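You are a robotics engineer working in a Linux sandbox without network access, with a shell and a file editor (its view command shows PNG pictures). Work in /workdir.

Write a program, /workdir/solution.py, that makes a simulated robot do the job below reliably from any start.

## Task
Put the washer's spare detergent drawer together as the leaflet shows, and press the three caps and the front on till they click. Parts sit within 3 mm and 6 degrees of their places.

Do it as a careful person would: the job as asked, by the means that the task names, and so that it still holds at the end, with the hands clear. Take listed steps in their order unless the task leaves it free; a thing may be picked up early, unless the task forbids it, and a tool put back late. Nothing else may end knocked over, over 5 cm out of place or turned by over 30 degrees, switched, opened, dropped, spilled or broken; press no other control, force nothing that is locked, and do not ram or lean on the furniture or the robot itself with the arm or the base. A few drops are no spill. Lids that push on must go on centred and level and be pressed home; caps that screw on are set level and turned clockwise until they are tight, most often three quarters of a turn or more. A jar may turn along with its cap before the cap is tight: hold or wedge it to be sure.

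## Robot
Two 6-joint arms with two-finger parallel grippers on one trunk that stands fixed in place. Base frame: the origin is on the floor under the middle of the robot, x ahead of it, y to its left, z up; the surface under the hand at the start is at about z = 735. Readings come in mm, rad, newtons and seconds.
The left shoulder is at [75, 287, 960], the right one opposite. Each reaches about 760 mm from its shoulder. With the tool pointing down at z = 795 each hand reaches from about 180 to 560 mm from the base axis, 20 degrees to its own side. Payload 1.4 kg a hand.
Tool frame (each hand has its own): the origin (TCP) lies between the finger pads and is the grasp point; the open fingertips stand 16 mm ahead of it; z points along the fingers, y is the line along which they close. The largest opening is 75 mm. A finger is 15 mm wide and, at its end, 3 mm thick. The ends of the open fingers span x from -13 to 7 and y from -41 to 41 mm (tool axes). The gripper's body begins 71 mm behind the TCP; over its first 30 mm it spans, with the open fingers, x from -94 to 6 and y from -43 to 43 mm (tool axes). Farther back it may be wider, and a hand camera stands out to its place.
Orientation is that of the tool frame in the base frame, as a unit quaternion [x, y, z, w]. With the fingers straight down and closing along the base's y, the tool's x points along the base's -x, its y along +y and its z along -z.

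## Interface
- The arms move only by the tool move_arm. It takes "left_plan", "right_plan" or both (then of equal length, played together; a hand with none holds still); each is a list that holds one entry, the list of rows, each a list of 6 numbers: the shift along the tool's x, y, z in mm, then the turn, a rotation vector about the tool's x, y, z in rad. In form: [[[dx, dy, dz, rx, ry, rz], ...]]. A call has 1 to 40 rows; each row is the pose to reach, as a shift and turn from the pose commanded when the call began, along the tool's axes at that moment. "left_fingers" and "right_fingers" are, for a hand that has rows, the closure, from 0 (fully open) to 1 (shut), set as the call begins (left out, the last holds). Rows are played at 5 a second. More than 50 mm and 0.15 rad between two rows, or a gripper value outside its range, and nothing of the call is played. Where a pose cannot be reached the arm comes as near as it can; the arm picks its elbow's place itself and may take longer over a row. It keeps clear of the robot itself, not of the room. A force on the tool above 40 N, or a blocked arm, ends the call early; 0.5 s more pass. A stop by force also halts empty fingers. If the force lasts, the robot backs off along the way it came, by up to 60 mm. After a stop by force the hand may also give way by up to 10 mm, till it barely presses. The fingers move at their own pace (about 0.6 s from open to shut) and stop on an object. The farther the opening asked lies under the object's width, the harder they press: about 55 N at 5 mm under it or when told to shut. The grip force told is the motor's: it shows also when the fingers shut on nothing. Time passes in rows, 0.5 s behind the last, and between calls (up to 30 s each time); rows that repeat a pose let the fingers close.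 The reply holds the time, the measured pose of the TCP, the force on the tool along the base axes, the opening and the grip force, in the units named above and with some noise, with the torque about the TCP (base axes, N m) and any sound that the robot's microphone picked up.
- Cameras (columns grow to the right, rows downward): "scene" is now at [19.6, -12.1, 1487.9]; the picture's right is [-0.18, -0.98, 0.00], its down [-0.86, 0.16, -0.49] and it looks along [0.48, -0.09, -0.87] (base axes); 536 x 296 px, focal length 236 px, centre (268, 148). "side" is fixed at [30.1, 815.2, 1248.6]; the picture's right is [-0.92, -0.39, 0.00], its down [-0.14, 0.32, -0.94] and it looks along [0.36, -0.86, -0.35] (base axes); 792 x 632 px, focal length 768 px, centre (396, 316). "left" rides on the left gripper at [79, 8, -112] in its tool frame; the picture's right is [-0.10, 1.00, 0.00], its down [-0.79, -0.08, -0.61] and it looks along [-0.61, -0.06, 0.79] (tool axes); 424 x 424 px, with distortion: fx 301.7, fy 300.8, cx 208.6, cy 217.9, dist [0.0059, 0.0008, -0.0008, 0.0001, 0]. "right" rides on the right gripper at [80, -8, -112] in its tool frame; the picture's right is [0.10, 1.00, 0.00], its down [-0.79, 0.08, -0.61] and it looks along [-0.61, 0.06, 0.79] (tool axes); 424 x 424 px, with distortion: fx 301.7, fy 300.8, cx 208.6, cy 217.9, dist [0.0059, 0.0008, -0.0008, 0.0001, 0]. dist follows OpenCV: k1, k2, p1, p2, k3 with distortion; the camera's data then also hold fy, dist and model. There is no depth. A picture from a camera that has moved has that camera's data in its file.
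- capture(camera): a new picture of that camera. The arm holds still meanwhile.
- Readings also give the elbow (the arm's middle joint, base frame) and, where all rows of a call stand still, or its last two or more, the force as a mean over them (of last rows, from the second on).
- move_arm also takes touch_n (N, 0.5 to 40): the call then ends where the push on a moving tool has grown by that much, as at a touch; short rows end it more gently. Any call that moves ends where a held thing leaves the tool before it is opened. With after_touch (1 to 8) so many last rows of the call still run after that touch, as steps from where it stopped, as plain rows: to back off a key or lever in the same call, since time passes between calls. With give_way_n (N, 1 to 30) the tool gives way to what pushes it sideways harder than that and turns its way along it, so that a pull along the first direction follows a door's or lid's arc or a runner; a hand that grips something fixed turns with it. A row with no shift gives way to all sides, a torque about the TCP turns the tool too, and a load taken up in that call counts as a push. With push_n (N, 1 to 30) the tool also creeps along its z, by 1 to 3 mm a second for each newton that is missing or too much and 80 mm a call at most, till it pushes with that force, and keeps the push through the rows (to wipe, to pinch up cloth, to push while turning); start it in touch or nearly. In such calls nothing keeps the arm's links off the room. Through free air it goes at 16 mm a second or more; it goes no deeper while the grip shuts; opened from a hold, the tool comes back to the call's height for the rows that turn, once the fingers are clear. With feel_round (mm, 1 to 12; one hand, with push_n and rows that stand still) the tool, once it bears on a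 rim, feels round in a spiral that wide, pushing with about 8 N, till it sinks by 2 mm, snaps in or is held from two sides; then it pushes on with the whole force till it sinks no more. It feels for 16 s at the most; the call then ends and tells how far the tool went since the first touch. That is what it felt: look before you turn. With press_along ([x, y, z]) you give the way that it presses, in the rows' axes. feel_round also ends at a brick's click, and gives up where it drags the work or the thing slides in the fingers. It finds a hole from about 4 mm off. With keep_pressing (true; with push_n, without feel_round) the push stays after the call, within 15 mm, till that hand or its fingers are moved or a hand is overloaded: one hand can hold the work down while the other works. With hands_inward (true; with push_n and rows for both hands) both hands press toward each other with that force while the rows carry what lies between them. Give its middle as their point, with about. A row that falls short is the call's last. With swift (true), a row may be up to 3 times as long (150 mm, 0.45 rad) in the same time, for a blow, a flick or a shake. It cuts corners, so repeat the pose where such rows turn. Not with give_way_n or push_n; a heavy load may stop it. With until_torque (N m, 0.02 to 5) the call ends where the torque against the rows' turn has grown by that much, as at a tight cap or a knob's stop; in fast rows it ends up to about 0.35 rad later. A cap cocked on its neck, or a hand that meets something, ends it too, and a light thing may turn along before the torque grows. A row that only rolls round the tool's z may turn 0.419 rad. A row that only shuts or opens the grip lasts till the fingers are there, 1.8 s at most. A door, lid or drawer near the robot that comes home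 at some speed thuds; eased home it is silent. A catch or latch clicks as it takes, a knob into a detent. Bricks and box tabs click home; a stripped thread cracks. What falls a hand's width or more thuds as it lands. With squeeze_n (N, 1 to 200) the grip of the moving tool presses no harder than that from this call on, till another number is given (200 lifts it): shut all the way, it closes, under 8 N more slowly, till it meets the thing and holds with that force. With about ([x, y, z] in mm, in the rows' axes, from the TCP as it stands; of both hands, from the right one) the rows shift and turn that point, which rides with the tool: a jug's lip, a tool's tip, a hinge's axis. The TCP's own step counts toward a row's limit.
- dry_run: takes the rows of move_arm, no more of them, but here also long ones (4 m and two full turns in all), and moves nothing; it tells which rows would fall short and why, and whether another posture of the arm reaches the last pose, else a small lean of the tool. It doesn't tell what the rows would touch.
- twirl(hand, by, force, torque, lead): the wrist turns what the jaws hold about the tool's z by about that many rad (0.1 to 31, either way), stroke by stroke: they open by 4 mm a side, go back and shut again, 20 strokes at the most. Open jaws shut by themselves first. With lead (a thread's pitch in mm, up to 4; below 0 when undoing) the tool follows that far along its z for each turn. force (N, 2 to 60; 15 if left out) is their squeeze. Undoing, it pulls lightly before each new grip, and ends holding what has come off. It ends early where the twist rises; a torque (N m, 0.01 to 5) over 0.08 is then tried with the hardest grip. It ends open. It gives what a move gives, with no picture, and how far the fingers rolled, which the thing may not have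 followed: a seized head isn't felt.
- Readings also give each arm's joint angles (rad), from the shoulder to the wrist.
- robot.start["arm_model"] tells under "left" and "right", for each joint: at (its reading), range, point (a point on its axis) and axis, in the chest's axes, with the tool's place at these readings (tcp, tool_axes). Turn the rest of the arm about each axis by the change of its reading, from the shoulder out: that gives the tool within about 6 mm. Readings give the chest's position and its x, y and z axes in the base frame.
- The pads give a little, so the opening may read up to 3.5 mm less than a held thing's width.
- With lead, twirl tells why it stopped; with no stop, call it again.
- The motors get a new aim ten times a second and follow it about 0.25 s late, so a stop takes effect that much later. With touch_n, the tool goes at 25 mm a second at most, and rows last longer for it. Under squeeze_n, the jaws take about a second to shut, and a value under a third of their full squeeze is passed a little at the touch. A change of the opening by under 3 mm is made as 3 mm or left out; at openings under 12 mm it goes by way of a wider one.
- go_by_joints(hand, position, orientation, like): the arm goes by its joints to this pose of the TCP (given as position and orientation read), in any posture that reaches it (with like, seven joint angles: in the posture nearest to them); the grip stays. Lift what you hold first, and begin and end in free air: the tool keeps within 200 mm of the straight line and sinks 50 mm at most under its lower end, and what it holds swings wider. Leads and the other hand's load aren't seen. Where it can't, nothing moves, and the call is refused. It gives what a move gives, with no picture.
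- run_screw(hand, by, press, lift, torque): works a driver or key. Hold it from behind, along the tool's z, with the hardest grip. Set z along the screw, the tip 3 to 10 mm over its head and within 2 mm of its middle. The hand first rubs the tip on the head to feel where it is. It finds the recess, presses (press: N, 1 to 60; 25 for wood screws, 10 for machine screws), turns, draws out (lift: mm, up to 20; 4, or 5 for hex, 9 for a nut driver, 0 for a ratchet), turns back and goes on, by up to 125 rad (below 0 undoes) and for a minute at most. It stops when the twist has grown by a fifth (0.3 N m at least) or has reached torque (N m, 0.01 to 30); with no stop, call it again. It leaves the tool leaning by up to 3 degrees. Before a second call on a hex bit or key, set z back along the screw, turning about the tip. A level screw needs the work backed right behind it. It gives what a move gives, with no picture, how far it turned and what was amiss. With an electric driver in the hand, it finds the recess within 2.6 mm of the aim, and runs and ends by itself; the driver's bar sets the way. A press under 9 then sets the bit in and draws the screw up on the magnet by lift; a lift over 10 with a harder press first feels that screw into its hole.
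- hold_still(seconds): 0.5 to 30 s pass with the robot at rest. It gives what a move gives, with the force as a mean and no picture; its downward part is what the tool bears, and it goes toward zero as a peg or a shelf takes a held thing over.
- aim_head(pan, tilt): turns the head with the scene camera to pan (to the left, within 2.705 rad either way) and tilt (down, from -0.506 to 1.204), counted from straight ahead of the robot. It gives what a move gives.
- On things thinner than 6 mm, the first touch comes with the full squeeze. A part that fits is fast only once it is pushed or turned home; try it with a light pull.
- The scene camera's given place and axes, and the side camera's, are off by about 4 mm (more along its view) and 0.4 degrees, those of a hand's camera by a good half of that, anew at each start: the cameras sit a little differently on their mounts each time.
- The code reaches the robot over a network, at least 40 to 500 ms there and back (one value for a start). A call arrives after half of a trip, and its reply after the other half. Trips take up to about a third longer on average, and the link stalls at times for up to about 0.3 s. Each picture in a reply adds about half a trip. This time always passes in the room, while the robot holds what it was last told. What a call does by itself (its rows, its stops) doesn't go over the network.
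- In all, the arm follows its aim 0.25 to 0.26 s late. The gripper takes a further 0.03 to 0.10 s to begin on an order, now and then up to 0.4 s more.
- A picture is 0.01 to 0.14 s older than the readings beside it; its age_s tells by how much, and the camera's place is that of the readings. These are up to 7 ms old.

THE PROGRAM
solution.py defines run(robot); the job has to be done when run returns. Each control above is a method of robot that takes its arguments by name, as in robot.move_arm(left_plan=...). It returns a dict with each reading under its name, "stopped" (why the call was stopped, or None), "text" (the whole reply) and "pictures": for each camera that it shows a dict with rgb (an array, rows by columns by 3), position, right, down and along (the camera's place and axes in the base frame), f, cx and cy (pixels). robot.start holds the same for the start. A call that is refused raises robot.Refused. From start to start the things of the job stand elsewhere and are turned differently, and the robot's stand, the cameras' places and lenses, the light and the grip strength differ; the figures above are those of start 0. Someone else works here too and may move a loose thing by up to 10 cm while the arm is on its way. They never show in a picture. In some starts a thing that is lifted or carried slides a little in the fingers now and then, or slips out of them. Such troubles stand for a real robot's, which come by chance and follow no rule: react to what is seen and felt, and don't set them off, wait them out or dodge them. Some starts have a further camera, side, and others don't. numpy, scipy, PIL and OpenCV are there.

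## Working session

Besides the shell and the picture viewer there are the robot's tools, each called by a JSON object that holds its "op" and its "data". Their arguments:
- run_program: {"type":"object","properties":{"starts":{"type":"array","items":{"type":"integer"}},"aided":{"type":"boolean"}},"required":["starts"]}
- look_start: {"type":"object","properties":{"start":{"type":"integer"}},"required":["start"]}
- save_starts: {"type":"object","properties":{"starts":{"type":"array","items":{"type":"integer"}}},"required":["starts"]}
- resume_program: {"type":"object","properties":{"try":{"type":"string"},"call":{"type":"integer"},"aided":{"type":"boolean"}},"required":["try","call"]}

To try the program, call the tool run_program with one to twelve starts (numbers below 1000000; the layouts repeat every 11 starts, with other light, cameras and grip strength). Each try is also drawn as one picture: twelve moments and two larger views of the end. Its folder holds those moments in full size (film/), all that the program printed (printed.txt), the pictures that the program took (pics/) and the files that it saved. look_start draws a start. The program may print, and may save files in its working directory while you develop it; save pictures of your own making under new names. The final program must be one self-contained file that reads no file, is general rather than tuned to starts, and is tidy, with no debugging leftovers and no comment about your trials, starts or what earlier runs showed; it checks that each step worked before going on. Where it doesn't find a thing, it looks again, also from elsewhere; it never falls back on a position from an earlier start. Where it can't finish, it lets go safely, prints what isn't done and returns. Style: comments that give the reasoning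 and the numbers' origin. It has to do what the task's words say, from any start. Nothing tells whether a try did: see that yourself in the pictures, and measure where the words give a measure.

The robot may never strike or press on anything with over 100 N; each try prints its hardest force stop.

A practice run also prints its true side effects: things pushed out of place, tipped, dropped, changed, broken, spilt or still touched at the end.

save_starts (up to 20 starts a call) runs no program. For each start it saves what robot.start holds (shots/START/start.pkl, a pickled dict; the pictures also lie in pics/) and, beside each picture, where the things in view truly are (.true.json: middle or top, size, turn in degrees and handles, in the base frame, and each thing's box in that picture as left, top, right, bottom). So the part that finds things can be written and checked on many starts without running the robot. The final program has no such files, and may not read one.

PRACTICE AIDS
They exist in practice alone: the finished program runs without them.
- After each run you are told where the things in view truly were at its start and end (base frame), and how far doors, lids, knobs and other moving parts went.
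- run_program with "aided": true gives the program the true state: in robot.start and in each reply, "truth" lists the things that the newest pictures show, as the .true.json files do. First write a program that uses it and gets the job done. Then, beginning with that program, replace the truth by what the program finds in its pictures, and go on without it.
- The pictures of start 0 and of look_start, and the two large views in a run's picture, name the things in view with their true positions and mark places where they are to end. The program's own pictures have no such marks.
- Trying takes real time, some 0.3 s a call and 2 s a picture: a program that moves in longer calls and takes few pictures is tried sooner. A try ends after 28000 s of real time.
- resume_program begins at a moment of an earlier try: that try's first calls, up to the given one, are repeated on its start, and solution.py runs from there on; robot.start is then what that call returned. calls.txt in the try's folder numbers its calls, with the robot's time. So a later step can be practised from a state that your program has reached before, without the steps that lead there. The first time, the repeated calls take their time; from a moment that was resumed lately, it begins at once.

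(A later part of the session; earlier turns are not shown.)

```bash
cd /workdir; cat src/80_job*
```

```text
# ----------------------------------------------------------------- the job

SQUEEZE = 35        # N; keeps a part straight when its edge meets a rim, and spares thin plastic
STRONGEST = 38      # N; push fits need up to 25, the joints' friction takes the rest
SEARCH_SPOTS = np.transpose(grid((280, 430, 580), range(-450, 451, 180)))      # a look covers 13 cm round each
SLIGHT = spreads((0.2, 0.05, 0.4), (0.1, 1, 0.1))       # how a held part creeps between two looks


class Job:
    def __init__(self, robot):
        self.scene = Scene(robot)
        self.arms = self.scene.arms

    # Moving about

    def park(self, arm):
        if np.abs(arm.q - arm.parking).max() > 5 * DEG:
            arm.move(route(self.scene, arm, arm.parking, arm.width))

    def travel(self, arm, goal, width=None):
        """Only one arm at a time is over the table, so the two can't meet."""
        for other in self.arms:
            if other is not arm:
                self.park(other)
        arm.move(route(self.scene, arm, goal, max(width or 0, arm.width)), width)

    def approach(self, arm, tool, within=1.5):
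        """A straight move, repeated once for what friction left of it."""
        arm.line(tool)
        if norm(arm.pose[:3, 3] - tool[:3, 3]) > within:
            arm.line(tool)
        LOG('   approach', (to_step(inverse(tool) @ arm.pose) / spreads(1, 1)).round(1))  # DEV

    def lower(self, arm, tool):
        """Goes straight down to `tool`, or till something bears the hand. No step asks for more
        than 7 mm, which press with about 4 N."""
        while (height := arm.pose[2, 3] - tool[2, 3]) > 2:
            arm.line(shift(z=max(height - 7, 0)) @ tool, speed=4)
            LOG('   lower', round(height, 1), (arm.pose[:3, 3] - tool[:3, 3]).round(1))  # DEV
            if arm.pose[2, 3] - tool[2, 3] > height - 2:
                break

    # Looking

    def look(self, arm, *things, seek=False):
        """Takes a picture and finds these things in it; `sharp` then tells which were found.
        With `seek` the last one is searched for if it isn't where it was."""
        scene, view = self.scene, self.scene.photograph(arm)
        SNAP(scene, arm, things, seek)  # DEV
        for thing in dict.fromkeys(things):
            if thing is arm.held:
                thing.loosen(SLIGHT)
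            # The head camera can't tell how a small thing lies, so that is searched for anew.
            sure = thing.known and (thing.sharp or thing.parent or thing is scene.shell)
            thing.sharp = bool(sure and scene.follow(view, thing))
        thing = things[-1]
        if seek and not thing.sharp:
            thing.sharp = self.search(view, thing)
        if thing is scene.front and thing.sharp and thing.parent is None:
            scene.check_front(view)
        SEEN(scene, view)  # DEV
        return thing.sharp

    def search(self, view, part):
        """Seeks a part up to 13 cm from where it was; one lost over its seat may have fallen in."""
        if not part.known and part.host and part.host.done and norm(part.offset()[:2]) < 30:
            lost = part.centre[:2]
            part.sit(part.entry / 2, part.entry / 2)
            part.known = self.scene.follow(view, part, 0.5)
            if part.known:
                return True
            part.lose(lost)
        return self.scene.hunt(view, part, part.ways, 0.35, 130)

    def inspect(self, part, arms=None, distance=110, tries=2):
        """Looks at a part from above, and again from another side if it doesn't show."""
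        scene, tried = self.scene, []
        near = [scene.shell] * bool(scene.shell.known and norm(part.centre - scene.shell.centre) < 200)
        for _ in range(tries):
            ways = [(cost + norm(q - arm.q) / 2 + 10 * sum(norm(q - old) < 1.5 for old in tried), arm, q)
                    for cost, arm, q in vantages(scene, part.centre, distance + part.shape.half[2])
                    if arm in (arms or self.arms)]
            if not ways:
                break
            _, arm, q = min(ways, key=lambda way: way[0])
            tried.append(q)
            self.travel(arm, q, FULL_WIDTH)
            if self.look(arm, *near, part, seek=True):
                return True
        return False

    def review(self):
        """Checks with the head camera that nothing has been moved, and finds what has."""
        scene = self.scene
        for arm in self.arms:
            self.park(arm)
        view = scene.overview()
        for part in scene.parts:
            if part.parent is None and not (part.known and scene.follow(view, part, 0.2) is not False):
                part.sharp = False
                part.known = scene.hunt(view, part, part.ways[:2], 0.25) or part.known
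        scene.map_obstacles(view)
        SEEN(scene, view)  # DEV

    def find(self, part):
        """Makes sure where a part is: at its last place, else where the head camera shows it,
        else all over the table, from that last place outward."""
        last = part.centre[:2]
        if self.inspect(part):
            return
        part.lose(last)
        self.review()
        if part.known and self.inspect(part):
            return
        for spot in sorted(SEARCH_SPOTS, key=lambda spot: norm(spot - last)):
            part.lose(spot)
            if self.inspect(part, tries=1):
                return
        part.lose(last)
        raise Trouble(f'the {part.name} is not to be seen')

    def begin(self):
        scene = self.scene
        for arm in self.arms:
            for q in HIGH + (arm.q[0], 0, 0, 0, 0, 0), arm.parking:
                arm.move([q], FULL_WIDTH)
                if scene.calibrate(arm):
                    break
            self.park(arm)
        if not any(scene.survey(scene.overview(pan)) for pan in (0, 0.25, -0.25)):
            raise Trouble('the board with the parts is not to be seen')
        # The shell is large and full of edges, so a look at it tells much of each arm's errors.
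        for arm in self.arms:
            self.inspect(scene.shell, [arm], 150)

    # Picking and placing

    def reach_for(self, part, aim):
        """Brings the open fingers to 26 mm before the grip that `aim()` plans. The plan stands
        unless a look shows the part elsewhere."""
        if not part.sharp:
            hop = aim()
            if not (part.known and np.isfinite(hop.cost) and self.inspect(part, [hop.arm], tries=1)):
                self.find(part)
        for _ in range(5):
            hop, planned = aim(), part.pose
            if not np.isfinite(hop.cost):
                raise Blocked(part)
            arm, tool = hop.arm, hop.symmetry @ hop.grip.tool
            LOG('  hop', part.name, arm.side, round(hop.cost, 1), hop.grip.width, 'lean', round(np.arccos(-(part.pose @ tool)[2, 2]) / DEG), 'last', hop.last, hop.end[:3, 3].round())  # DEV
            self.travel(arm, arm.solve(part.pose @ tool @ shift(z=-HOVER)), hop.grip.opening)
            if self.look(arm, part) and close(part.pose, planned, 20, 15):
                planned = part.pose
                arm.move([arm.solve(part.pose @ tool @ shift(z=-26))], speed=15)
                if self.look(arm, part) and close(part.pose, planned, 8, 8):
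                    return hop
            if not part.sharp:
                self.find(part)
        raise Trouble(f'the {part.name} doesn\'t keep still')

    def pick(self, part, aim):
        """Takes a part with the grip that `aim()` plans for it, and lifts it."""
        hop = self.reach_for(part, aim)
        arm, grip = hop.arm, hop.grip
        part.attach(part.parent, hop.symmetry)
        self.approach(arm, part.pose @ grip.tool)
        arm.relax(0, squeeze_n=SQUEEZE)
        LOG('   gripped', arm.width, grip.width)  # DEV
        # The pads give by up to 3.5 mm.
        if not max(1.2, grip.width - 4) < arm.width < grip.width + 2:
            part.failures[hop.number] += 1
            part.sharp = False
            self.withdraw(arm, grip.opening)
            raise Trouble(f'the {part.name} isn\'t rightly between the fingers')
        # The fingers centre the part and square it up; it keeps its place between them.
        part.attach(arm)
        offset = to_step(part.local @ grip.tool) * (1, 0, 1, 0, 1, 0)
        part.put(arm, to_pose(offset) @ inverse(grip.tool), spreads((1.2, 0.3, 1.2), (0.5, 2, 0.5)))
        arm.held, arm.grip = part, hop.number
        arm.line(shift(z=HOVER) @ arm.pose)
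        if not self.look(arm, part):
            part.failures[hop.number] += 1
            raise Trouble(f'the {part.name} doesn\'t lie in the fingers as it should')
        return hop

    def withdraw(self, arm, width):
        arm.relax(min(width, FULL_WIDTH))
        arm.line(arm.pose @ shift(z=-HOVER))

    def release(self, arm, width):
        part, arm.held = arm.held, None
        part.attach(None)
        self.withdraw(arm, width)

    def set_down(self, arm, pose):
        part = arm.held
        self.travel(arm, arm.solve(shift(z=HOVER) @ pose @ inverse(part.local)))
        self.look(arm, part)
        arm.line(shift(z=8) @ pose @ inverse(part.local))
        self.look(arm, part)
        self.lower(arm, shift(z=-18) @ pose @ inverse(part.local))
        LOG('   set down', (to_step(inverse(pose) @ part.pose) / spreads(1, 1)).round(1))  # DEV
        self.release(arm, arm.width + 20)
        part.put(None, self.scene.settled(part, part.pose), spreads((3, 3, 0.4), (0.3, 0.3, 3)))
        self.look(arm, part)

    def convey(self, part, aim):
        """Hop by hop till the last one, which is returned with the part in the hand."""
        for _ in range(8):
            hop = self.pick(part, aim)
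            if hop.last:
                return hop
            self.set_down(hop.arm, hop.end)
        raise Trouble(f'the {part.name} won\'t come nearer')

    def set_aside(self, part):
        scene = self.scene
        rests = [max(part.rests[:part.steady], key=lambda rest: rest[2] @ part.pose[2, :3])]
        hop = self.convey(part, lambda: plan(scene, part, spare_places(scene, part, rests)))
        self.set_down(hop.arm, hop.end)

    def make_way(self, part):
        """Moves the nearest thing that keeps the fingers from a part. If nothing does, it is the
        seat that is out of reach."""
        scene = self.scene

        def free_of(other):
            ignore = part, other, *(p for p in scene.parts if p.done and other is scene.shell)
            return np.isfinite(grip_costs(scene, part, part.pose[None], ignore)[0]).any()

        loose = sorted((p for p in scene.parts if p.parent is None and p.known), key=lambda p: norm(p.centre - part.centre))
        other = next(filter(free_of, loose), None)
        if other and other is not part:
            self.set_aside(other)
        if other in (part, scene.shell):
            self.bring_shell()

    def bring_shell(self):
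        scene = self.scene
        sites, prices, crowds = shell_sites(scene)
        if not len(sites):
            raise Trouble('there is no room for the drawer')
        scene.site = sites[0]
        for part in crowds[0]:
            self.set_aside(part)
        free = [set(crowd) <= set(crowds[0]) for crowd in crowds]
        hop = self.convey(scene.shell, lambda: plan(scene, scene.shell, sites[free], prices[free] - prices[0]))
        self.set_down(hop.arm, hop.end)
        scene.site = scene.shell.pose
        scene.shell.done |= scene.shell.sharp

    # Fitting

    def seat_plan(self, part):
        return plan(self.scene, part, (part.host.pose @ part.seat)[None], host=part.host)

    def seat_tool(self, part, hook, aside, z, tip):
        """The tool's pose that holds a part z above its entry, with these shares of the hook's
        offset and tip."""
        tipped = frame(turn(tip * hook.tip), hook.corner + aside * hook.clear + (part.entry + z) * Z)
        return part.host.pose @ part.seat @ tipped @ frame(place=-hook.corner) @ inverse(part.local)

    def watch(self, arm):
        """Looks at the held part and at its seat, if need be again from 8 cm higher."""
        part = arm.held
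        for _ in range(2):
            if self.look(arm, self.scene.shell, part.host, part) and part.host.sharp:
                return
            arm.line(shift(z=80) @ arm.pose)
        raise Trouble(f'the {part.name} or its seat is not to be seen')

    def thread(self, arm, hook):
        """Tries to get the held part past the rim of its seat; tells whether it went in."""
        part = arm.held
        tool = partial(self.seat_tool, part, hook)
        self.travel(arm, arm.solve(tool(1, hook.lead + 25, 1)))
        self.watch(arm)
        for _ in range(3):
            corner = carry(part.local, hook.corner[None])[0]
            arm.settle(tool(1, hook.lead + 6, 1), corner, 1)
            self.watch(arm)
            miss = carry(arm.pose, corner[None])[0] - carry(tool(1, hook.lead + 6, 1), corner[None])[0]
            LOG('   miss', miss.round(2), hook.corner.round())  # DEV
            if norm(miss[:2]) < 1.5:
                break
        arm.descend(miss[2] + 9 + hook.lead / 2)
        LOG('   dipped', (to_step(inverse(tool(0, 0, 1) @ part.local @ frame(place=hook.corner)) @ part.pose @ frame(place=hook.corner)) / spreads(1, 1)).round(1))  # DEV
        # Leaning on the rim with 5 mm of command gives about 1 N, too little to move the shell.
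        snug = -5 / norm(hook.clear)
        arm.line(tool(snug, hook.lead / 2 - 5, 1), tool(snug, -7, 0.3), tool(snug / 2, -8, 0), speed=3)
        LOG('   hooked', (part.offset() - part.entry * np.eye(6)[2]).round(1))  # DEV
        for wiggle in False, True:
            if wiggle:
                share = np.linspace(0, 1, 19)[1:]
                spiral = (rz(share * 6 * np.pi) @ X) * (2 + 6 * share[:, None])
                arm.line(*frame(place=spiral) @ tool(0, part.offset()[2] - part.entry - 4, 0), speed=3)
                LOG('   wiggled', (part.offset() - part.entry * np.eye(6)[2]).round(1))  # DEV
            self.lower(arm, tool(0, part.stop - 7 - part.entry, 0))
            LOG('   went', part.offset().round(1))  # DEV
            if part.offset()[2] < (part.entry + part.stop) / 2:
                return True
        part.loosen(2 * SLIGHT)
        arm.line(shift(z=part.entry - part.offset()[2] + hook.lead + 20) @ arm.pose)
        return False

    def fit_in(self, hop):
        """Puts the held part into its seat, as far as it goes by itself."""
        arm, part = hop.arm, hop.arm.held
        seat, end = part.host.pose @ part.seat, hop.end @ hop.grip.tool @ part.local
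        part.attach(arm, min(part.symmetries, key=lambda turned: norm(end @ turned - seat)))

        def cost(hook):
            """A corner on the camera's side is seen best."""
            return reach_costs(arm, self.seat_tool(part, hook, 0, 0, 1)) - unit(hook.corner) @ part.local[0, :3]

        ranked = sorted(part.hooks, key=cost)
        if not any(self.thread(arm, hook) for hook in (ranked[:3] * 6)[:6]):
            raise Trouble(f'the {part.name} won\'t go in')
        height = part.offset()[2]
        self.release(arm, arm.width + 12)
        self.check_seat(arm, part, height)

    def check_seat(self, arm, part, height):
        """Looks how a part sits that was let go or pressed at this height; that may shift the shell."""
        snapped = part.snaps and any(arm.snapped for arm in self.arms)
        self.scene.shell.loosen(spreads((3, 3, 0), (0, 0, 1)))
        part.sit(*((0, 0.3) if snapped else (max(height, 0), 2)))
        if not self.look(arm, self.scene.shell, part.host, part) and not snapped:
            self.find(part)
        part.snaps &= not snapped
        LOG('   rests', part.offset().round(2), part.snaps)  # DEV

    def press_home(self, part):
        """Presses on a part's crown with the shut fingertips."""
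        def crown():
            return carry(part.pose, part.crown[None])[0]

        def cost(way):
            """The command runs ahead of the bent arm, and it too has to keep clear of the trunk.
            The tips are 12 mm wide along the tool's x; that goes across a divider's thin edge."""
            price, arm, q = way
            balls, bent = hand_balls(0), arm.forward(q + arm.bend(q, STRONGEST, Z * FINGER[0, 0]))
            price += max((balls[:, 3] - trunk_distance(carry(bent, balls[:, :3]))).max(), 0)
            return price + norm(q - arm.q) + 10 * (part in self.scene.dividers) * abs(bent[:3, 0] @ part.pose[:3, 1])

        ways = vantages(self.scene, crown(), FINGER[0, 0] + 25, 0, (0,))
        if not ways:
            raise Blocked(part)
        _, arm, q = min(ways, key=cost)
        self.travel(arm, q, 0)
        for _ in range(2):
            if not self.look(arm, self.scene.shell, part.host, part):
                raise Trouble(f'the {part.name} is not to be seen')
            touch = frame(arm.true_pose(q)[:3, :3], crown() + Z * FINGER[0, 0])
            arm.settle(shift(z=4) @ touch, Z * FINGER[0, 0], 1.2)
        arm.descend(arm.pose[2, 3] - touch[2, 3] + 3)
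        way = part.offset()[2]
        # A hard landing may halt the arm; the look tells what came of it.
        bear(arm.press, touch, np.inf if part.snaps else way - 1.5, STRONGEST)
        height = way + min(arm.pose[2, 3] - touch[2, 3], 0)
        arm.line(shift(z=HOVER) @ arm.pose)
        self.check_seat(arm, part, height)

    def install(self, part):
        LOG('PART', part.name)  # DEV
        if part.parent in self.arms:
            self.fit_in(self.seat_plan(part))
        elif not part.seated:
            self.fit_in(self.convey(part, lambda: self.seat_plan(part)))
        # The task allows 3 mm, and a look is good to about 1. A snap can pass unheard between two
        # calls, so after three full presses the look alone decides.
        for allowed in 1.2, 2, 2.5:
            if part.seated and (part.snaps or part.offset()[2] > allowed):
                self.press_home(part)
        if not part.seated or part.offset()[2] > 2.5:
            part.attach(None)
            part.sharp = False
            self.find(part)
            raise Trouble(f'the {part.name} isn\'t home')
        part.done = True
        part.sit(0, 0.3)
        self.scene.take_stock()
        for arm in self.arms:
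            arm.snapped = False

    # Putting things right

    def recover(self, wanted=()):
        """Finds what has fallen or been moved, and sets down what is still held, unless it is
        wanted and can go straight to its seat."""
        for arm in self.arms:
            if arm.holding:
                arm.line(shift(z=HOVER) @ arm.pose)
            elif part := arm.held:
                self.release(arm, arm.width + 12)
                part.lose(part.centre[:2])
                self.find(part)
        self.review()
        for arm in self.arms:
            part = arm.held
            if part and not (part in wanted and part.sharp and self.seat_plan(part).last):
                self.set_down(arm, resting_place(self.scene, arm))

    def advance(self, step, tries):
        """One more try at a step of the leaflet, with the part that has had the fewest."""
        part = min(step, key=tries.get)
        try:
            # A divider can't be set down, as it would fall flat.
            self.recover([p for p in step if p.host and (tries[p] < 3 or p in self.scene.dividers)])
            if part.host is None:
                return self.bring_shell()
            part = min(step, key=lambda p: (p.parent not in self.arms, tries[p], not p.seated, self.seat_plan(p).cost))
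            self.install(part)
        except Blocked as blocked:
            LOG('BLOCKED', blocked)  # DEV
            self.make_way(blocked.part)
        finally:
            tries[part] += 1

    def assemble(self):
        scene = self.scene
        self.begin()
        tries = dict.fromkeys(scene.parts, 0)
        for step in [scene.shell], scene.dividers, scene.inserts, scene.caps, [scene.front]:
            while left := [part for part in step if not part.done and tries[part] < 8]:
                bear(self.advance, left, tries)
            if not all(part.done for part in step):
                return

    def work(self):
        bear(self.assemble)
        for _ in range(3):
            if any(arm.held for arm in self.arms):
                bear(self.recover)
        for arm in self.arms:
            bear(self.park, arm)
        missing = [part.name for part in self.scene.parts if not part.done]
        print('Not done: ' + ', '.join(missing) if missing else 'The drawer is put together.')


def bear(action, *arguments):
    """Does something, and only reports it if it goes wrong."""
    try:
        action(*arguments)
    except Trouble as trouble:
        print(trouble)
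        LOG('TROUBLE', trouble)  # DEV


def run(robot):
    Job(robot).work()
```

```bash
cd /workdir; cat dev/t23.py; echo ------; cat dev/t24.py; echo -----; cat dev/t_drop.py; echo ----; cat dev/mkdrop.py; echo ----; cat dev/e2.py; echo; echo ----; cat dev/header.py dev/lib3.py dev/ed.py dev/build.py
```

```text
import lib3
from lib3 import *
PAR=dict(lee=4,base=0.8,pw=0.5,sd=5,fits=80,rounds=2,n=1300,keeps=((60,8,12,4),(16,12,6,2),(8,8,3,1)),edge=0.7,col=0.25,spots=3,plain=1.5)
PAR.update(eval(sys.argv[3]) if len(sys.argv)>3 else {})
FE=[]; ALL=[]
def rummage(self, view, thing, within):
    into=inverse(view.camera.pose); rng=np.random.default_rng(0)
    known=[t for t in self.things if t.known and t is not thing]
    exp,rims=self.expected(view,thing)
    rest=view.toned_down(PAR['col']*exp,PAR['edge']*rims)
    own=np.tensordot(ALIKE[thing.colour],view.colours,1)
    busy=view.contours.max(0)
    clue=own*((1-exp[thing.colour])**2*0.3+busy*(1-rims))
    size=np.sqrt(np.prod(np.sort(thing.shape.half)[1:]))
    patch=self.from_above(view,clue,self.level(*PLAN.T)+20)*(self.top>0)
    patch=blur(patch,0.7*size/CELL); patch.flat[norm(PLAN-thing.centre[:2],axis=1)>within]=0
    cands=[]
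    def area(poses):
        return (np.abs(np.einsum('...ij,...i->...j',poses[...,:3,:3],unit(poses[...,:3,3])))/thing.shape.half).sum(-1)/norm(1/thing.shape.half)
    for _ in range(PAR['spots']):
        x,y=PLAN[patch.argmax()]; patch.flat[norm(PLAN-(x,y),axis=1)<1.3*size]=0
        n=PAR['n']//(3 if len(thing.symmetries)>2 else 1)
        poses=np.array([into@thing.resting(r,x,y,self.level(x,y)+3+30*rng.random()**3,0.) for r in Rotation.random(n,rng).as_matrix()])
        poses=poses[area(poses)>0.3]
        reach=int((0.7*size+8)*view.focal[0]/norm(poses[0,:3,3]))
        found=rest.slide(thing.shape,poses,reach,(),PAR['lee'])
        if not found: continue
        sc_=np.array([a for a,_ in found]); ps=np.array([p for _,p in found])
        ev=(sc_-PAR['base'])*area(ps)**PAR['pw']
        cands+=list(zip(ev,ps))
    cands.sort(key=lambda c:-c[0])
    def judge(pose,reaches):
        others=self.company(view,thing,view.camera.pose@pose)
        pose,share,_=rest.fit(thing.shape,pose,pose,np.diag(spreads(PAR['sd'],12)**2),others,reaches)
        px,_,vis=view.faces(thing.shape,pose,others)
        P=carry(view.camera.pose@pose,thing.shape.corners); low=P[:,2].min()-self.level(*P.mean(0)[:2])
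        ag=rest.agreement(thing.shape,pose,others)
        score=min(area(pose)/0.5,1)*share*(0.3+0.7*ag)*min(vis/0.8,1)*np.exp(-(min(low+2,0)/8)**2-(max(low-40,0)/8)**2)
        return score,pose,np.round([share,ag,vis,low],2)
    fits=sorted((judge(p,(8,6,4,3)) for _,p in cands[:PAR['fits']]),key=lambda f:-f[0])
    mid=frame(place=thing.shape.middle)
    for _ in range(PAR['rounds']):
        more=[judge(f[1]@mid@to_pose(rng.normal(size=6)*spreads(3,12))@inverse(mid),(6,4,3)) for f in fits[:5] for _ in range(6)]
        fits=sorted(fits+more,key=lambda f:-f[0])
    flips=frame(Rotation.create_group('O').as_matrix())
    half=thing.shape.half
    flips=[f for f in flips[:] if np.abs(np.abs(f[:3,:3])@half-half).max()<0.4*half.max()]
    twins=sorted((judge(fits[0][1]@mid@f@inverse(mid),(8,6,4,3,2)) for f in flips),key=lambda f:-f[0])
    final=[judge(f[1],(3,2,2)) for f in fits[:5]+twins[:10]]
    L=np.log(view.image.sum(-1)+60); G=np.hypot(cv2.Sobel(L,-1,1,0,scale=1/8),cv2.Sobel(L,-1,0,1,scale=1/8))
    FE.clear()
    for sc_,pose,info in final:
        others=self.company(view,thing,view.camera.pose@pose)
        px,_,vis=view.faces(thing.shape,pose,others)
        if len(px)<5: continue
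        e=view.render([(thing.shape,pose)]+list(others))[1]
        lab=view.read(cv2.connectedComponents((1-e).astype(np.uint8),connectivity=4)[1],px); l=view.read(L,px)
        dev=np.zeros(len(px))
        for k in set(lab)-{0}: dev[lab==k]=np.abs(l[lab==k]-np.median(l[lab==k]))
        FE.append((sc_,view.camera.pose@pose,*info,view.read(busy*(1-e),px).mean(),view.read(np.clip(G-0.01,0,0.04)/0.04*(1-e),px).mean(),dev.mean()))
    best=max(final,key=lambda f:f[0])
    return best[0],view.camera.pose@best[1],best[2]
cases=pickle.load(open('/workdir/dev/drops.pkl','rb')); flt=sys.argv[1]; half=int(sys.argv[2])
cases=[c for c in cases if eval(flt,dict(name=c[3],lost=c[4],there=bool(c[5]),tag=c[0],i=c[1]))]
if half<2: cases=cases[:len(cases)//2] if half==0 else cases[len(cases)//2:]
last=None; ims=[]; labs=[]
for tag,i,n,name,lost,tr in cases:
    if tag!=last: rp=Replay(tag); last=tag
    arm,things=rp.at(i); p=things[-1]; sc=rp.scene; t0=time.process_time(); v=sc.photograph(arm)
    for t in things[:-1]: sc.follow(v,t)
    for d in sc.dividers:
        if d is not p and d.parent is None: d.known=False
    best=rummage(sc,v,p,130); dt=time.process_time()-t0
    if best[1] is None: print(tag,i,'nothing'); continue
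    p.put(None,best[1],spreads(8,12)); p.known=True
    tilt=np.arccos(np.clip(p.pose[2,2],-1,1))/DEG
    if 'divider' in name: tr=[x for x in rp.truth if 'ivider' in x['name']]
    e=min([(norm(x['centre']-p.centre),abs(x['tilt']-tilt),x['tilt']) for x in tr]+[(999,99,-1)])
    rows=[]
    for f in FE:
        c=carry(f[1],p.shape.middle[None])[0]; tl=np.arccos(np.clip(f[1][2,2],-1,1))/DEG
        rows.append((min([norm(x['centre']-c)/16+abs(x['tilt']-tl)/20 for x in tr]+[99]),f[0],*f[2:]))
    ALL.append((tag,i,name,np.array(rows))); pickle.dump(ALL,open('/workdir/dev/fe%d.pkl'%half,'wb'))
    res='good' if e[0]<13 and e[1]<9 else 'WRONG'
    print(tag,i,name[:8],res,'%.2f'%best[0],best[2],'err %.0f tilt %.0f/%.0f'%(e[0],tilt,e[2]),'%.0fs'%dt,flush=True)
    im=paint(sc,v,2); c=v.project(carry(inverse(arm.camera.pose),p.centre[None]))[0]*2
    c=np.clip(c,190,[848-190,640-190]).astype(int); ims.append(im[c[1]-190:c[1]+190,c[0]-190:c[0]+190]); labs.append('%s:%d %s %.2f'%(tag,i,res,best[0]))
mont(ims[:18],6,'/workdir/m%d.png'%half,0.8,labs[:18])
------
import pickle,numpy as np
np.set_printoptions(suppress=True,linewidth=200,precision=2)
A=pickle.load(open('fe0.pkl','rb'))+pickle.load(open('fe1.pkl','rb'))
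A=[a for a in A if len(a[3])]
print(len(A),'with a good candidate',sum((a[3][:,0]<1.1).any() for a in A))
for col,name,ks in ((6,'stray',(0,1,2,3,4)),(7,'logstray',(1,2,3,4,6)),(8,'patchy',(1,2,3,4,6))):
    for k in ks:
        good=[];bad=[]
        for tag,i,n,r in A:
            s=r[:,1]*np.exp(-k*r[:,col]); j=s.argmax()
            (good if r[j,0]<1.1 else bad).append((round(float(s[j]),2),n[-3:],bool((r[:,0]<1.1).any())))
        print(name,k,'good',len(good),'low',[g[0] for g in sorted(good)[:6]],'lost twins',sum(b[2] for b in bad),'false',[b[0] for b in sorted(bad) if not b[2]][-8:])
-----
# python3 t_drop.py FILTER [half]: replays searches for dropped parts
import lib3
from lib3 import *
cases=pickle.load(open('/workdir/dev/drops.pkl','rb')); flt=sys.argv[1]; half=int(sys.argv[2]) if len(sys.argv)>2 else None
cases=[c for c in cases if eval(flt,dict(name=c[3],lost=c[4],there=bool(c[5]),tag=c[0],i=c[1]))]
if half is not None: cases=cases[:len(cases)//2] if half==0 else cases[len(cases)//2:]
logs=[]; lib3.LOG=lambda *a:logs.append(a)
last=None; ims=[]; labs=[]; from collections import Counter; tally=Counter()
for tag,i,n,name,lost,tr in cases:
    if tag!=last: rp=Replay(tag); last=tag
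    arm,things=rp.at(i); p=things[-1]; logs.clear(); t0=time.process_time()
    ok=rp.job.look(arm,*things,seek=True); dt=time.process_time()-t0
    tilt=np.arccos(np.clip(p.pose[2,2],-1,1))/DEG
    e=min([(norm(x['centre']-p.centre),abs(x['tilt']-tilt),x['tilt']) for x in tr]+[(999,99,-1)])
    res='miss' if not ok and tr else 'none' if not ok else 'good' if e[0]<7 and e[1]<9 else 'WRONG'
    tally[res]+=1
    if res not in('good','none') or len(cases)<14:
        print(tag,i,name,res,'err %.0f tilt %.0f/%.0f'%(e[0],tilt,e[2]),'%.0fs'%dt,[a[2:] for a in logs if 'hunt' in a[0]],flush=True)
        v=rp.scene.photograph(arm); im=paint(rp.scene,v,2)
        c=v.project(carry(inverse(arm.camera.pose),np.array([tr[0]['centre'] if tr else p.centre],float)))[0]*2
        c=np.clip(c,190,[848-190,640-190]).astype(int); ims.append(im[c[1]-190:c[1]+190,c[0]-190:c[0]+190]); labs.append('%s:%d %s'%(tag,i,res))
    tally['time']+=round(dt)
print(dict(tally))
if ims: mont(ims[:18],6,'/workdir/m%s.png'%('' if half is None else half),0.8,labs[:18])
----
# collects looks at dropped parts: (run:start, call, part number)
from lib3 import *
import re
cases=[]
for d in sorted(sum((glob.glob('/workdir/runs/%03d_*'%int(n)) for n in sys.argv[1:]),[])):
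    tag='%d:%s'%(int(d.split('/')[-1][:3]),d.split('start')[1]); rp=Replay(tag); log=open(d+'/log.txt').read().split('\n')
    lost={}; count={}
    for l in log:
        m=re.match(r'\s*(\d+)\s+\d+\s+(.*)',l)
        if not m: continue
        i,t=int(m[1]),m[2]
        if t.startswith('hunt') and i in rp.snaps:
            arm,things=rp.at(i); p=things[-1]
            if not rp.seek or p.name not in t: continue
            tr=[x for x in rp.truth if (('ivider' in x['name']) if 'divider' in p.name else all(k in x['name'] for k in p.name.split()))]
            if 'divider' in p.name:
                o=[q for q in rp.scene.dividers if q is not p][0]
                if o.known and tr:
                    k=min(tr,key=lambda x:norm(x['centre']-o.centre))
                    if norm(k['centre']-o.centre)<12: tr.remove(k)
            tr=[x for x in tr if norm((x['centre']-p.centre)[:2])<130]
            key=(p.name,tuple(np.round(np.array(tr[0]['centre'])/4)) if tr else None)
            count[key]=count.get(key,0)+1
            if count[key]<=3: cases.append((tag,i,rp.scene.parts.index(p),p.name,not p.known,tr))
pickle.dump(cases,open('/workdir/dev/drops.pkl','wb'))
from collections import Counter
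print(len(cases),Counter((c[3].split()[-1],c[4],bool(c[5])) for c in cases))
----


# experiment: lets parts go at random moments
import random
P_DROP = 0.6
class Dropper(Recorder):
    job = None; at = {}; seen = set()
    def __getattr__(s, name):
        call = Recorder.__getattr__(s, name)
        if name != 'move_arm': return call
        def move(**args):
            side = 'left' if 'left_plan' in args else 'right'
            arm = s.job.arms[side == 'right']; part = arm.held
            if part is None: return call(**args)
            if part.name not in s.seen:
                s.seen.add(part.name)
                if random.random() < (0.3 if part.name == 'shell' else P_DROP): s.at[part.name] = DEV.clock + random.uniform(0.8, 15)
            rows = args[side + '_plan'][0]; when = s.at.get(part.name, 1e9)
            if DEV.clock + len(rows) / 5 + 0.5 < when: return call(**args)
            del s.at[part.name]
            k = int(np.clip((when - DEV.clock) * 5, 1, len(rows)))
            call(**{side + '_plan': [rows[:k]]})
            call(**{side + '_plan': [[[0] * 6] * 4], side + '_fingers': max(0, 1 - (arm.width + 8) / 75)})
            r = dict(call(**{side + '_plan': [[[0] * 6] * 6], side + '_fingers': 1}))
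            LOG('DROPPED', part.name, r[side + '_position'], 'width', r[side + '_width'])
            r['stopped'] = 'forced drop'
            return r
        return move
def assemble(self):
    scene = self.scene
    self.begin()
    tries = dict.fromkeys(scene.parts, 0)
    for step in [scene.shell], scene.dividers, scene.inserts, scene.caps, [scene.front]:
        while left := [part for part in step if not part.done and tries[part] < 4 and (part.host is None or part.host.done)]:
            bear(self.advance, left, tries)
Job.assemble = assemble
def run(robot):
    try:
        r = Dropper(robot); r.job = Job(r); r.job.work()
    except Exception: LOG(traceback.format_exc()); print("CRASH", traceback.format_exc().splitlines()[-1])
    LOG('END cpu %.0f real %.0f' % (time.process_time(), time.time() - DEV.t0))

----

# ---- development hooks (not in the final program)
import pickle, time, os, traceback
np.set_printoptions(suppress=True, linewidth=220, precision=2)
class DEV: n = 0; clock = 0.; calls = 0; truth = None; file = None; save = True; scene = None; t0 = time.time()
def LOG(*a):
    if DEV.file is None: DEV.file = open('log.txt' if DEV.save else '/dev/stdout', 'a')
    print('%3d %4.0f' % (DEV.calls, DEV.clock), *a, file=DEV.file, flush=True)
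def REPLY(arm):
    r = arm.reply
    odd = [l for l in r['text'].split('\n') if l and not l.startswith(('clock', 'left_', 'right_', 'chest', 'head ', 'truth', 'stops so', 'left joints', 'right joints')) and 'stops so' not in l]
    if odd: LOG('      TEXT', ' | '.join(odd)[:200])
def FOLLOWED(sc, view, thing, score, guess, pose):
    if pose is None: LOG('      follow', thing.name, 'none'); return
    m = thing.shape.middle[None]
    LOG('      follow', thing.name, '%.2f' % score, 'jump %.1f %.1f' % (norm(carry(guess, m) - carry(pose, m)), norm(to_step(inverse(guess) @ pose)[3:]) / DEG))
def paint(sc, view, k=2):
    im = cv2.resize(view.image.clip(0, 255).astype(np.uint8)[..., ::-1], None, fx=k, fy=k, interpolation=cv2.INTER_CUBIC)
    for t in sc.things:
        if not t.known: continue
        P, l, px, n, _ = view.edges(t.shape, inverse(view.camera.pose) @ t.pose, sc.company(view, t, t.pose))
        for p in px: cv2.circle(im, tuple(np.round(((p + 0.5) * k - 0.5) * 16).astype(int)), 9, (0, 0, 255) if t.colour != WOOD else (255, 0, 255), -1, cv2.LINE_AA, 4)
    return im
def SEEN(sc, view):
    DEV.scene, DEV.view = sc, view
    if DEV.save: cv2.imwrite('v%03d.jpg' % DEV.calls, paint(sc, view)[:620], [1, 80])
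def SNAP(sc, arm, things, seek=False):
    if not DEV.save: return
    M = sc.belief.members; nodes = M + [sc.head.parent]
    ix = lambda n: None if n is None else [m is n for m in M].index(True)
    st = []
    for m in M:
        d = {k: v for k, v in vars(m).items() if k in ('local', 'known', 'sharp', 'done', 'snaps', 'error', 'heading', 'trim', 'grip', 'failures')}
        if isinstance(m, Arm): d['reply'] = {k: v for k, v in m.reply.items() if k not in ('pictures', 'truth', 'text')}; d['held'] = ix(m.held)
        else: d['parent'] = ix(m.parent)
        st.append(d)
    with open('snap.pkl', 'ab') as f: pickle.dump((DEV.calls, arm.side, [ix(t) for t in things], st, sc.belief.covariance, sc.top.astype(np.float16), sc.room.astype(np.float16), sc.site, seek), f)
class Recorder:
    def __init__(s, robot):
        s.robot, s.Refused, s.start = robot, robot.Refused, robot.start
        s.f = open('rec.pkl', 'wb'); s.dump('start', {}, robot.start)
    def dump(s, name, args, r):
        r = dict(r)
        if r.get('pictures'): r['pictures'] = {k: {**p, 'rgb': cv2.imencode('.png', p['rgb'])[1]} for k, p in r['pictures'].items() if k != 'side'}
        pickle.dump((name, args, r), s.f); s.f.flush()
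    def __getattr__(s, name):
        def call(**args):
            try: r = getattr(s.robot, name)(**args)
            except s.Refused as e:
                s.dump(name, args, dict(refused=str(e))); LOG('REFUSED', name, e); raise
            DEV.calls += 1; DEV.clock = r.get('clock', DEV.clock); s.dump(name, args, r)
            return r
        return call
# replay of looks from snap.pkl
import glob,sys,pickle,time,copy
sys.path.insert(0,'/workdir/dev')
SNAP=LOG=REPLY=FOLLOWED=SEEN=lambda *a,**k:None
for f in sorted(glob.glob('/workdir/src/*.py')): exec(compile(open(f).read(),f,'exec'),globals())
from rec import records,rundir
from mont import mont
np.set_printoptions(suppress=True,linewidth=200,precision=2)
class Replay:
    class Refused(Exception): pass
    def __init__(s,tag):
        s.tag=tag; s.R=records(tag); s.start=s.decode(0); s.snaps={}
        f=open(rundir(tag)+'/snap.pkl','rb')
        while True:
            try: x=pickle.load(f)
            except EOFError: break
            s.snaps[x[0]]=x
        s.job=Job(s); s.scene=s.job.scene
        s.R=[r for r in s.R if 'refused' not in r[2]]
    def decode(s,i):
        r=dict(s.R[i][2]); r['pictures']={k:{**p,'rgb':cv2.imdecode(p['rgb'],1)} for k,p in r.get('pictures',{}).items()}; return r
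    def capture(s,camera): return s.decode(s.i)
    def aim_head(s,**k): pass
    def at(s,i):
        calls,side,things,st,cov,top,room,site,s.seek=s.snaps[i]; sc=s.scene; M=sc.belief.members
        for m,d in zip(M,st):
            for k,v in copy.deepcopy(d).items():
                if k in('parent','held'): v=None if v is None else M[v]
                if k=='failures' and len(v)!=len(m.grips): continue
                setattr(m,k,v)
        sc.belief.covariance=cov.copy(); sc.top=top.astype(np.float32); sc.room=room.astype(np.float32); sc.site=site if np.ndim(site)==2 else sc.shell.pose; s.i=i
        k=[p.done for p in sc.parts]
        if k!=getattr(s,'k',None): sc.take_stock(); s.k=k
        s.truth=s.R[i][2].get('truth',[])
        return sc.arms[side=='right'],[M[t] for t in things]
def truth_of(t,tr):
    w={'first':'divider','second':'divider'}.get(t.name.split()[0]); c=[x for x in tr if (w in x['name'] if w else all(k in x['name'] for k in t.name.split()))]
    return min(c,key=lambda x:norm(x['centre']-t.centre)) if c else None
def paint(sc,view,k=2):
    im=cv2.resize(view.image.clip(0,255).astype(np.uint8)[...,::-1],None,fx=k,fy=k,interpolation=cv2.INTER_CUBIC)
    for t in sc.things:
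        if not t.known: continue
        P,l,px,n,_=view.edges(t.shape,inverse(view.camera.pose)@t.pose,sc.company(view,t,t.pose))
        for p in px: cv2.circle(im,tuple(np.round(((p+0.5)*k-0.5)*16).astype(int)),9,(0,0,255) if t.colour!=WOOD else (255,0,255),-1,cv2.LINE_AA,4)
    return im
def sub(f,a,b,n=1):
    f='/workdir/src/'+f if '/' not in f else f
    import glob; f=glob.glob(f+'*')[0]
    s=open(f).read(); assert s.count(a)>=1,(f,a); assert n==0 or s.count(a)==1,('twice',f,a); open(f,'w').write(s.replace(a,b))
def cut(f,a,b,new):
    import glob; f=glob.glob('/workdir/src/'+f+'*')[0]; s=open(f).read(); i=s.index(a); j=s.index(b,i); open(f,'w').write(s[:i]+new+s[j:])
import glob,sys,re
final='final' in sys.argv
parts=[open(f).read() for f in sorted(glob.glob('/workdir/src/*.py'))]
if final:
    s=''.join(l for l in ''.join(parts).splitlines(True) if not l.rstrip().endswith('# DEV'))
else:
    s=parts[0]+open('/workdir/dev/header.py').read()+''.join(parts[1:])
    s+='''

real_run = run
def run(robot):
    try: real_run(Recorder(robot))
    except Exception: LOG(traceback.format_exc()); print("CRASH", traceback.format_exc().splitlines()[-1])
    LOG('END cpu %.0f real %.0f' % (time.process_time(), time.time() - DEV.t0))
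'''
    for a in sys.argv[1:]: s+=open(a).read()
compile(s,'solution.py','exec'); open('/workdir/solution.py','w').write(s); print(len(s.splitlines()),'lines')
```

```bash
cd /workdir; diff -r src_015 src; cat dev/t_head.py; cat dev/smoke.py; cat dev/t_plan.py; cat dev/lib2.py
```

```text
diff -r src_015/10_geom.py src/10_geom.py
0a1
> import copy
diff -r src_015/30_view.py src/30_view.py
41a42,49
>         self.worth = np.ones(self.image.shape[:2], np.float32)      # what an edge counts for at each pixel
> 
>     def toned_down(self, colours, edges=0.):
>         """A copy in which these shares of the colours and edges don't count."""
>         view = copy.copy(self)
>         view.colours, view.contours = self.colours * (1 - colours), self.contours * (1 - edges)
>         view.worth = self.worth - edges
>         return view
115a124,137
>     def render(self, things):
>         """The colour that each pixel would have with only these (shape, pose) on the table, and
>         which pixels would lie on or next to an edge."""
>         colours, depth = np.full(self.free.shape, TABLE, np.uint8), np.full(self.free.shape, 1e4, np.float32)
>         for shape, pose in things:
>             inside = np.argwhere(self.silhouette(shape.corners, pose))
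>             for some in np.array_split(inside, 1 + len(inside) // 5000):
>                 way, colour = shape.hit(inverse(pose)[:3, 3], self.ray(some[:, ::-1]) @ pose[:3, :3])
>                 nearer = way < depth[tuple(some.T)]
>                 depth[tuple(some[nearer].T)], colours[tuple(some[nearer].T)] = way[nearer], colour[nearer]
>         # Across a square crease the depth bends by a pixel's width or more.
>         edges = (np.abs(cv2.Laplacian(depth, -1)) > 0.6 * depth / self.focal[0]) | (cv2.Laplacian(colours, -1) > 0)
>         return colours, cv2.dilate(edges.astype(np.float32), np.ones((3, 3)))
> 
130c152
<     def agreement(self, shape, pose, others=(), colours=None):
---
>     def agreement(self, shape, pose, others=()):
133,134c155
<         chances = self.read(self.colours if colours is None else colours, pixels)
<         return (chances.T * ALIKE[wanted]).sum() / max(len(pixels), 1)
---
>         return (self.read(self.colours, pixels).T * ALIKE[wanted]).sum() / max(len(pixels), 1)
144,146c165,167
<     def slide(self, shape, poses, reach, others=(), colours=None):
<         """Slides each pose over the picture, by up to `reach` pixels, to where its colours
<         and edges suit best. Gives (score, pose), the best first."""
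---
>     def slide(self, shape, poses, reach, others=(), leeway=0):
>         """Slides each pose over the picture, by up to `reach` pixels, to where its colours and
>         edges suit best; an edge may be `leeway` pixels off. Gives (score, pose), the best first."""
149,150c170,172
<         colours = np.tensordot(ALIKE, self.colours if colours is None else colours, 1)
<         maps = np.pad(np.concatenate([colours, self.contours]), ((0, 0), (reach, reach), (reach, reach)))
---
>         contours = [blur(cv2.dilate(layer, np.ones((leeway + 1,) * 2)), leeway / 2 + 0.1) for layer in self.contours]
>         maps = np.concatenate([np.tensordot(ALIKE, self.colours, 1), contours])
>         maps = np.pad(maps, ((0, 0), (reach, reach), (reach, reach)))
179a202
>         strength = strength * self.read(self.worth, lines[:, 2:-2])
diff -r src_015/60_things.py src/60_things.py
239c239
<     def best_fit(self, view, thing, trials, others, colours=None):
---
>     def best_fit(self, view, thing, trials, others):
245c245
<             score = (share * view.agreement(thing.figure, pose, others, colours)
---
>             score = (share * view.agreement(thing.figure, pose, others)
302,303c302,303
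<     def expected(self, view, but=None):
<         """The colour that each pixel would have with only the known things on the table."""
---
>     def expected(self, view, but):
>         """For each colour, the pixels where other known things account for it; and their edges."""
305,316c305,306
<         colours = np.full(view.free.shape, TABLE)
<         things = [t for t in self.things if t.known and t is not but]
<         for thing in sorted(things, key=lambda t: (t is not self.board, t.centre[2])):
<             pose = into @ thing.pose
<             v, u = np.nonzero(view.silhouette(thing.shape.corners, pose))
<             if len(u):
<                 step = 1 + int(np.sqrt(len(u) / 6000))
<                 cells, index = np.unique(u // step + 1j * (v // step), return_inverse=True)
<                 rays = view.ray((np.c_[cells.real, cells.imag] + 0.5) * step - 0.5)
<                 way, colour = thing.shape.hit(inverse(pose)[:3, 3], rays @ pose[:3, :3])
<                 colours[v, u] = np.where(np.isfinite(way)[index], colour[index], colours[v, u])
<         return colours
---
>         colours, edges = view.render([(t.shape, into @ t.pose) for t in self.things if t.known and t is not but])
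>         return np.moveaxis(ALIKE[colours], -1, 0), edges
from lib2 import *
ims=[]
for s in STARTS[int(sys.argv[1])::2]:
    t0=time.time(); r=Fake(s); sc=Scene(r); t1=time.time(); r.i=int(sys.argv[2]); v=sc.overview(); out=[]
    sc.map_table(v); sc.hunt(v,sc.board,sc.board.rests)
    for st,d,(u,w) in zip(sc.stands,sc.dividers,STANDS):
        st.put(sc.board,shift(u,w,9),spreads(2,0.5)); d.put(st,frame(),spreads(.3,.5)); st.known=d.known=True
    for t in sc.parts:
        if not t.known: sc.hunt(v,t,t.rests[:1 if 'insert' in t.name else 2])
    for t in [sc.board]+sc.parts:
        x=truth_of(t,r.tr)
        if not t.known: out.append(t.name+' LOST'); continue
        up=np.degrees(np.arccos(t.pose[2,2])); yaw=np.degrees(np.arctan2(-t.pose[0,1],t.pose[1,1]))
        out.append('%s %.2f'%(''.join(w[0] for w in t.name.split()),getattr(t,'score',0))+(' d%.0f t%.0f'%(norm(t.centre-x['centre']),up-x['tilt'])+(' y%.0f'%((yaw-x['yaw']+90)%180-90) if 'cap' not in t.name else '') if x else ''))
    print(s,'%.1f %.1f'%(t1-t0,time.time()-t1),' | '.join(out),flush=True)
    sc.map_obstacles(v); ims.append(paint(sc,v,3)[220:620,330:1330]); ims[-1][:160,:360]=np.minimum(sc.room[::-1,::-1,None]*4,255)
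mont(ims,2,'../m%s.png'%sys.argv[1],1)
# control-flow smoke test: a kinematic robot whose cameras replay recorded pictures
import sys,os; sys.path.insert(0,'/workdir/dev')
from rec import records
os.makedirs('/tmp/smoke',exist_ok=True); os.chdir('/tmp/smoke'); os.system('rm -f *')
R=records('13:0',True); g={}; exec(compile(open('/workdir/solution.py').read(),'solution.py','exec'),g); globals().update(g)
class Robot:
    class Refused(Exception): pass
    def __init__(s):
        s.start=R[0][2]; s.r={k:v for k,v in s.start.items() if k!='pictures'}; s.r.update(stopped=None,text=''); s.arms={a.side:a for a in Scene(s).arms}; s.n=0
        s.pics={c:[r['pictures'][c] for n,a,r in R if n=='capture' and a['camera']==c] for c in('left','right','scene')}
    def move_arm(s,**k):
        side='left' if 'left_plan' in k else 'right'; a=s.arms[side]; a.command=T=a.command@to_pose(k[side+'_plan'][0][-1])
        s.r=dict(s.r); s.r[side+'_position']=T[:3,3]; s.r[side+'_orientation']=Rotation.from_matrix(T[:3,:3]).as_quat()
        s.r[side+'_joint angles']=np.insert(a.backward(T)*a.signs+(0,0,0,0,np.pi/2,0),2,0); s.r['clock']+=1
        if side+'_fingers' in k: s.r[side+'_width']=75*(1-k[side+'_fingers'])
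        return s.r
    def go_by_joints(s,**k): return s.r
    def aim_head(s,**k): return s.r
    def capture(s,camera):
        s.n+=1
        if s.n>int(sys.argv[1]): raise SystemExit
        p=s.pics[camera]; return dict(pictures={camera:p.pop(0) if len(p)>1 and camera!='scene' else p[0]})
g['run'](Robot())
from lib2 import *
def seat(sc,p):
    if p in sc.dividers: return sc.shell, shift(SLOTS[sc.dividers.index(p)],-30.25,3)
    if p in sc.inserts: return sc.shell, shift(POCKETS[p.colour],30.75,3.35)
    if p in sc.caps: return sc.inserts[sc.caps.index(p)], shift(0,0,8)
    return sc.shell, p.seat
def do(sc,p,goals,prices=0.,host=None):
    out=[]
    for k in range(5):
        t0=time.time(); h=plan(sc,p,goals,prices,host)
        T0=p.pose@h.symmetry@h.grip.tool; T1=h.end@h.grip.tool
        ln=lambda T:np.degrees(np.arccos(np.clip(-T[2,2],-1,1)))
        out.append('%s c%.0f w%.0f l%.0f>%.0f%s %.1fs'%(h.arm.side[0],h.cost,h.grip.width,ln(T0),ln(T1),'' if h.last else ' @%d,%d'%tuple(h.end[:2,3]),time.time()-t0))
        if not np.isfinite(h.cost): out.append('FAIL!!!!'); p.put(None,goals[0],spreads(1,1)); break
        p.put(None,h.end,spreads(1,1))
        if h.last: break
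    print('   ',p.name,' ; '.join(out),flush=True)
for s in STARTS[int(sys.argv[1]):11:2]:
    r=Fake(s); sc=Scene(r); sc.survey(sc.overview())
    print('leaflet',sc.leaflet.pose[:3,3],sc.leaflet.pose[:3,2],[p.name for p in sc.parts if not p.known])
    t0=time.time(); poses,prices,bl=shell_sites(sc)
    yaw=lambda T:np.degrees(np.arctan2(T[1,0],T[0,0]))
    print(s,'shell',sc.shell.pose[:2,3].round(),round(yaw(sc.shell.pose)),'sites',len(poses),poses[0][:3,3],round(yaw(poses[0])),prices[0].round(1),[b.name for b in bl[0]],'%.1fs'%(time.time()-t0))
    sc.site=poses[0]
    for b in bl[0]: do(sc,b,spare_places(sc,b,b.rests[:1]))
    poses,prices,bl=shell_sites(sc); ok=[i for i,b in enumerate(bl) if not b][:60]
    do(sc,sc.shell,poses[ok],prices[ok]-prices[ok].min()); sc.site=sc.shell.pose; print('      ->',sc.shell.pose[:3,3],round(yaw(sc.shell.pose)))
    for step in sc.dividers,sc.inserts,sc.caps,[sc.front]:
        for p in step:
            do(sc,p,(p.host.pose@p.seat)[None],0.,p.host)
import glob,sys,pickle,time
SNAP=LOG=REPLY=FOLLOWED=SEEN=lambda *a,**k:None
for f in sorted(glob.glob('/workdir/src/*.py')): exec(compile(open(f).read(),f,'exec'),globals())
from data import *
np.set_printoptions(suppress=True,linewidth=200,precision=2)
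class Fake:
    def __init__(s,start):
        st,s.tr,s.LOG,cams=data(start); s.start=dict(st); s.start['pictures']={}
        for k,c in cams.items():
            T=frame(Rotation.from_quat(st[k+'_orientation']).as_matrix(),st[k+'_position'])@c
            s.start['pictures'][k]=dict(right=T[:3,0],down=T[:3,1],along=T[:3,2],position=T[:3,3])
        s.i=0
    def aim_head(s,**k): pass
    def capture(s,camera): return dict(pictures={camera:s.LOG[s.i]['pic']})
def truth_of(t,tr):
    w={'first':'divider','second':'divider'}.get(t.name.split()[0]); c=[x for x in tr if (w in x['name'] if w else all(k in x['name'] for k in t.name.split()))]
    return min(c,key=lambda x:norm(x['centre']-t.centre)) if c else None
def paint(sc,view,k=2):
    im=cv2.resize(view.image.clip(0,255).astype(np.uint8)[...,::-1],None,fx=k,fy=k,interpolation=cv2.INTER_CUBIC)
    for t in sc.things:
        if not t.known: continue
        P,l,px,n,_=view.edges(t.shape,inverse(view.camera.pose)@t.pose,sc.company(view,t,t.pose))
        for p in px: cv2.circle(im,tuple(np.round(((p+0.5)*k-0.5)*16).astype(int)),9,(0,0,255) if t.colour!=WOOD else (255,0,255),-1,cv2.LINE_AA,4)
    return im
```

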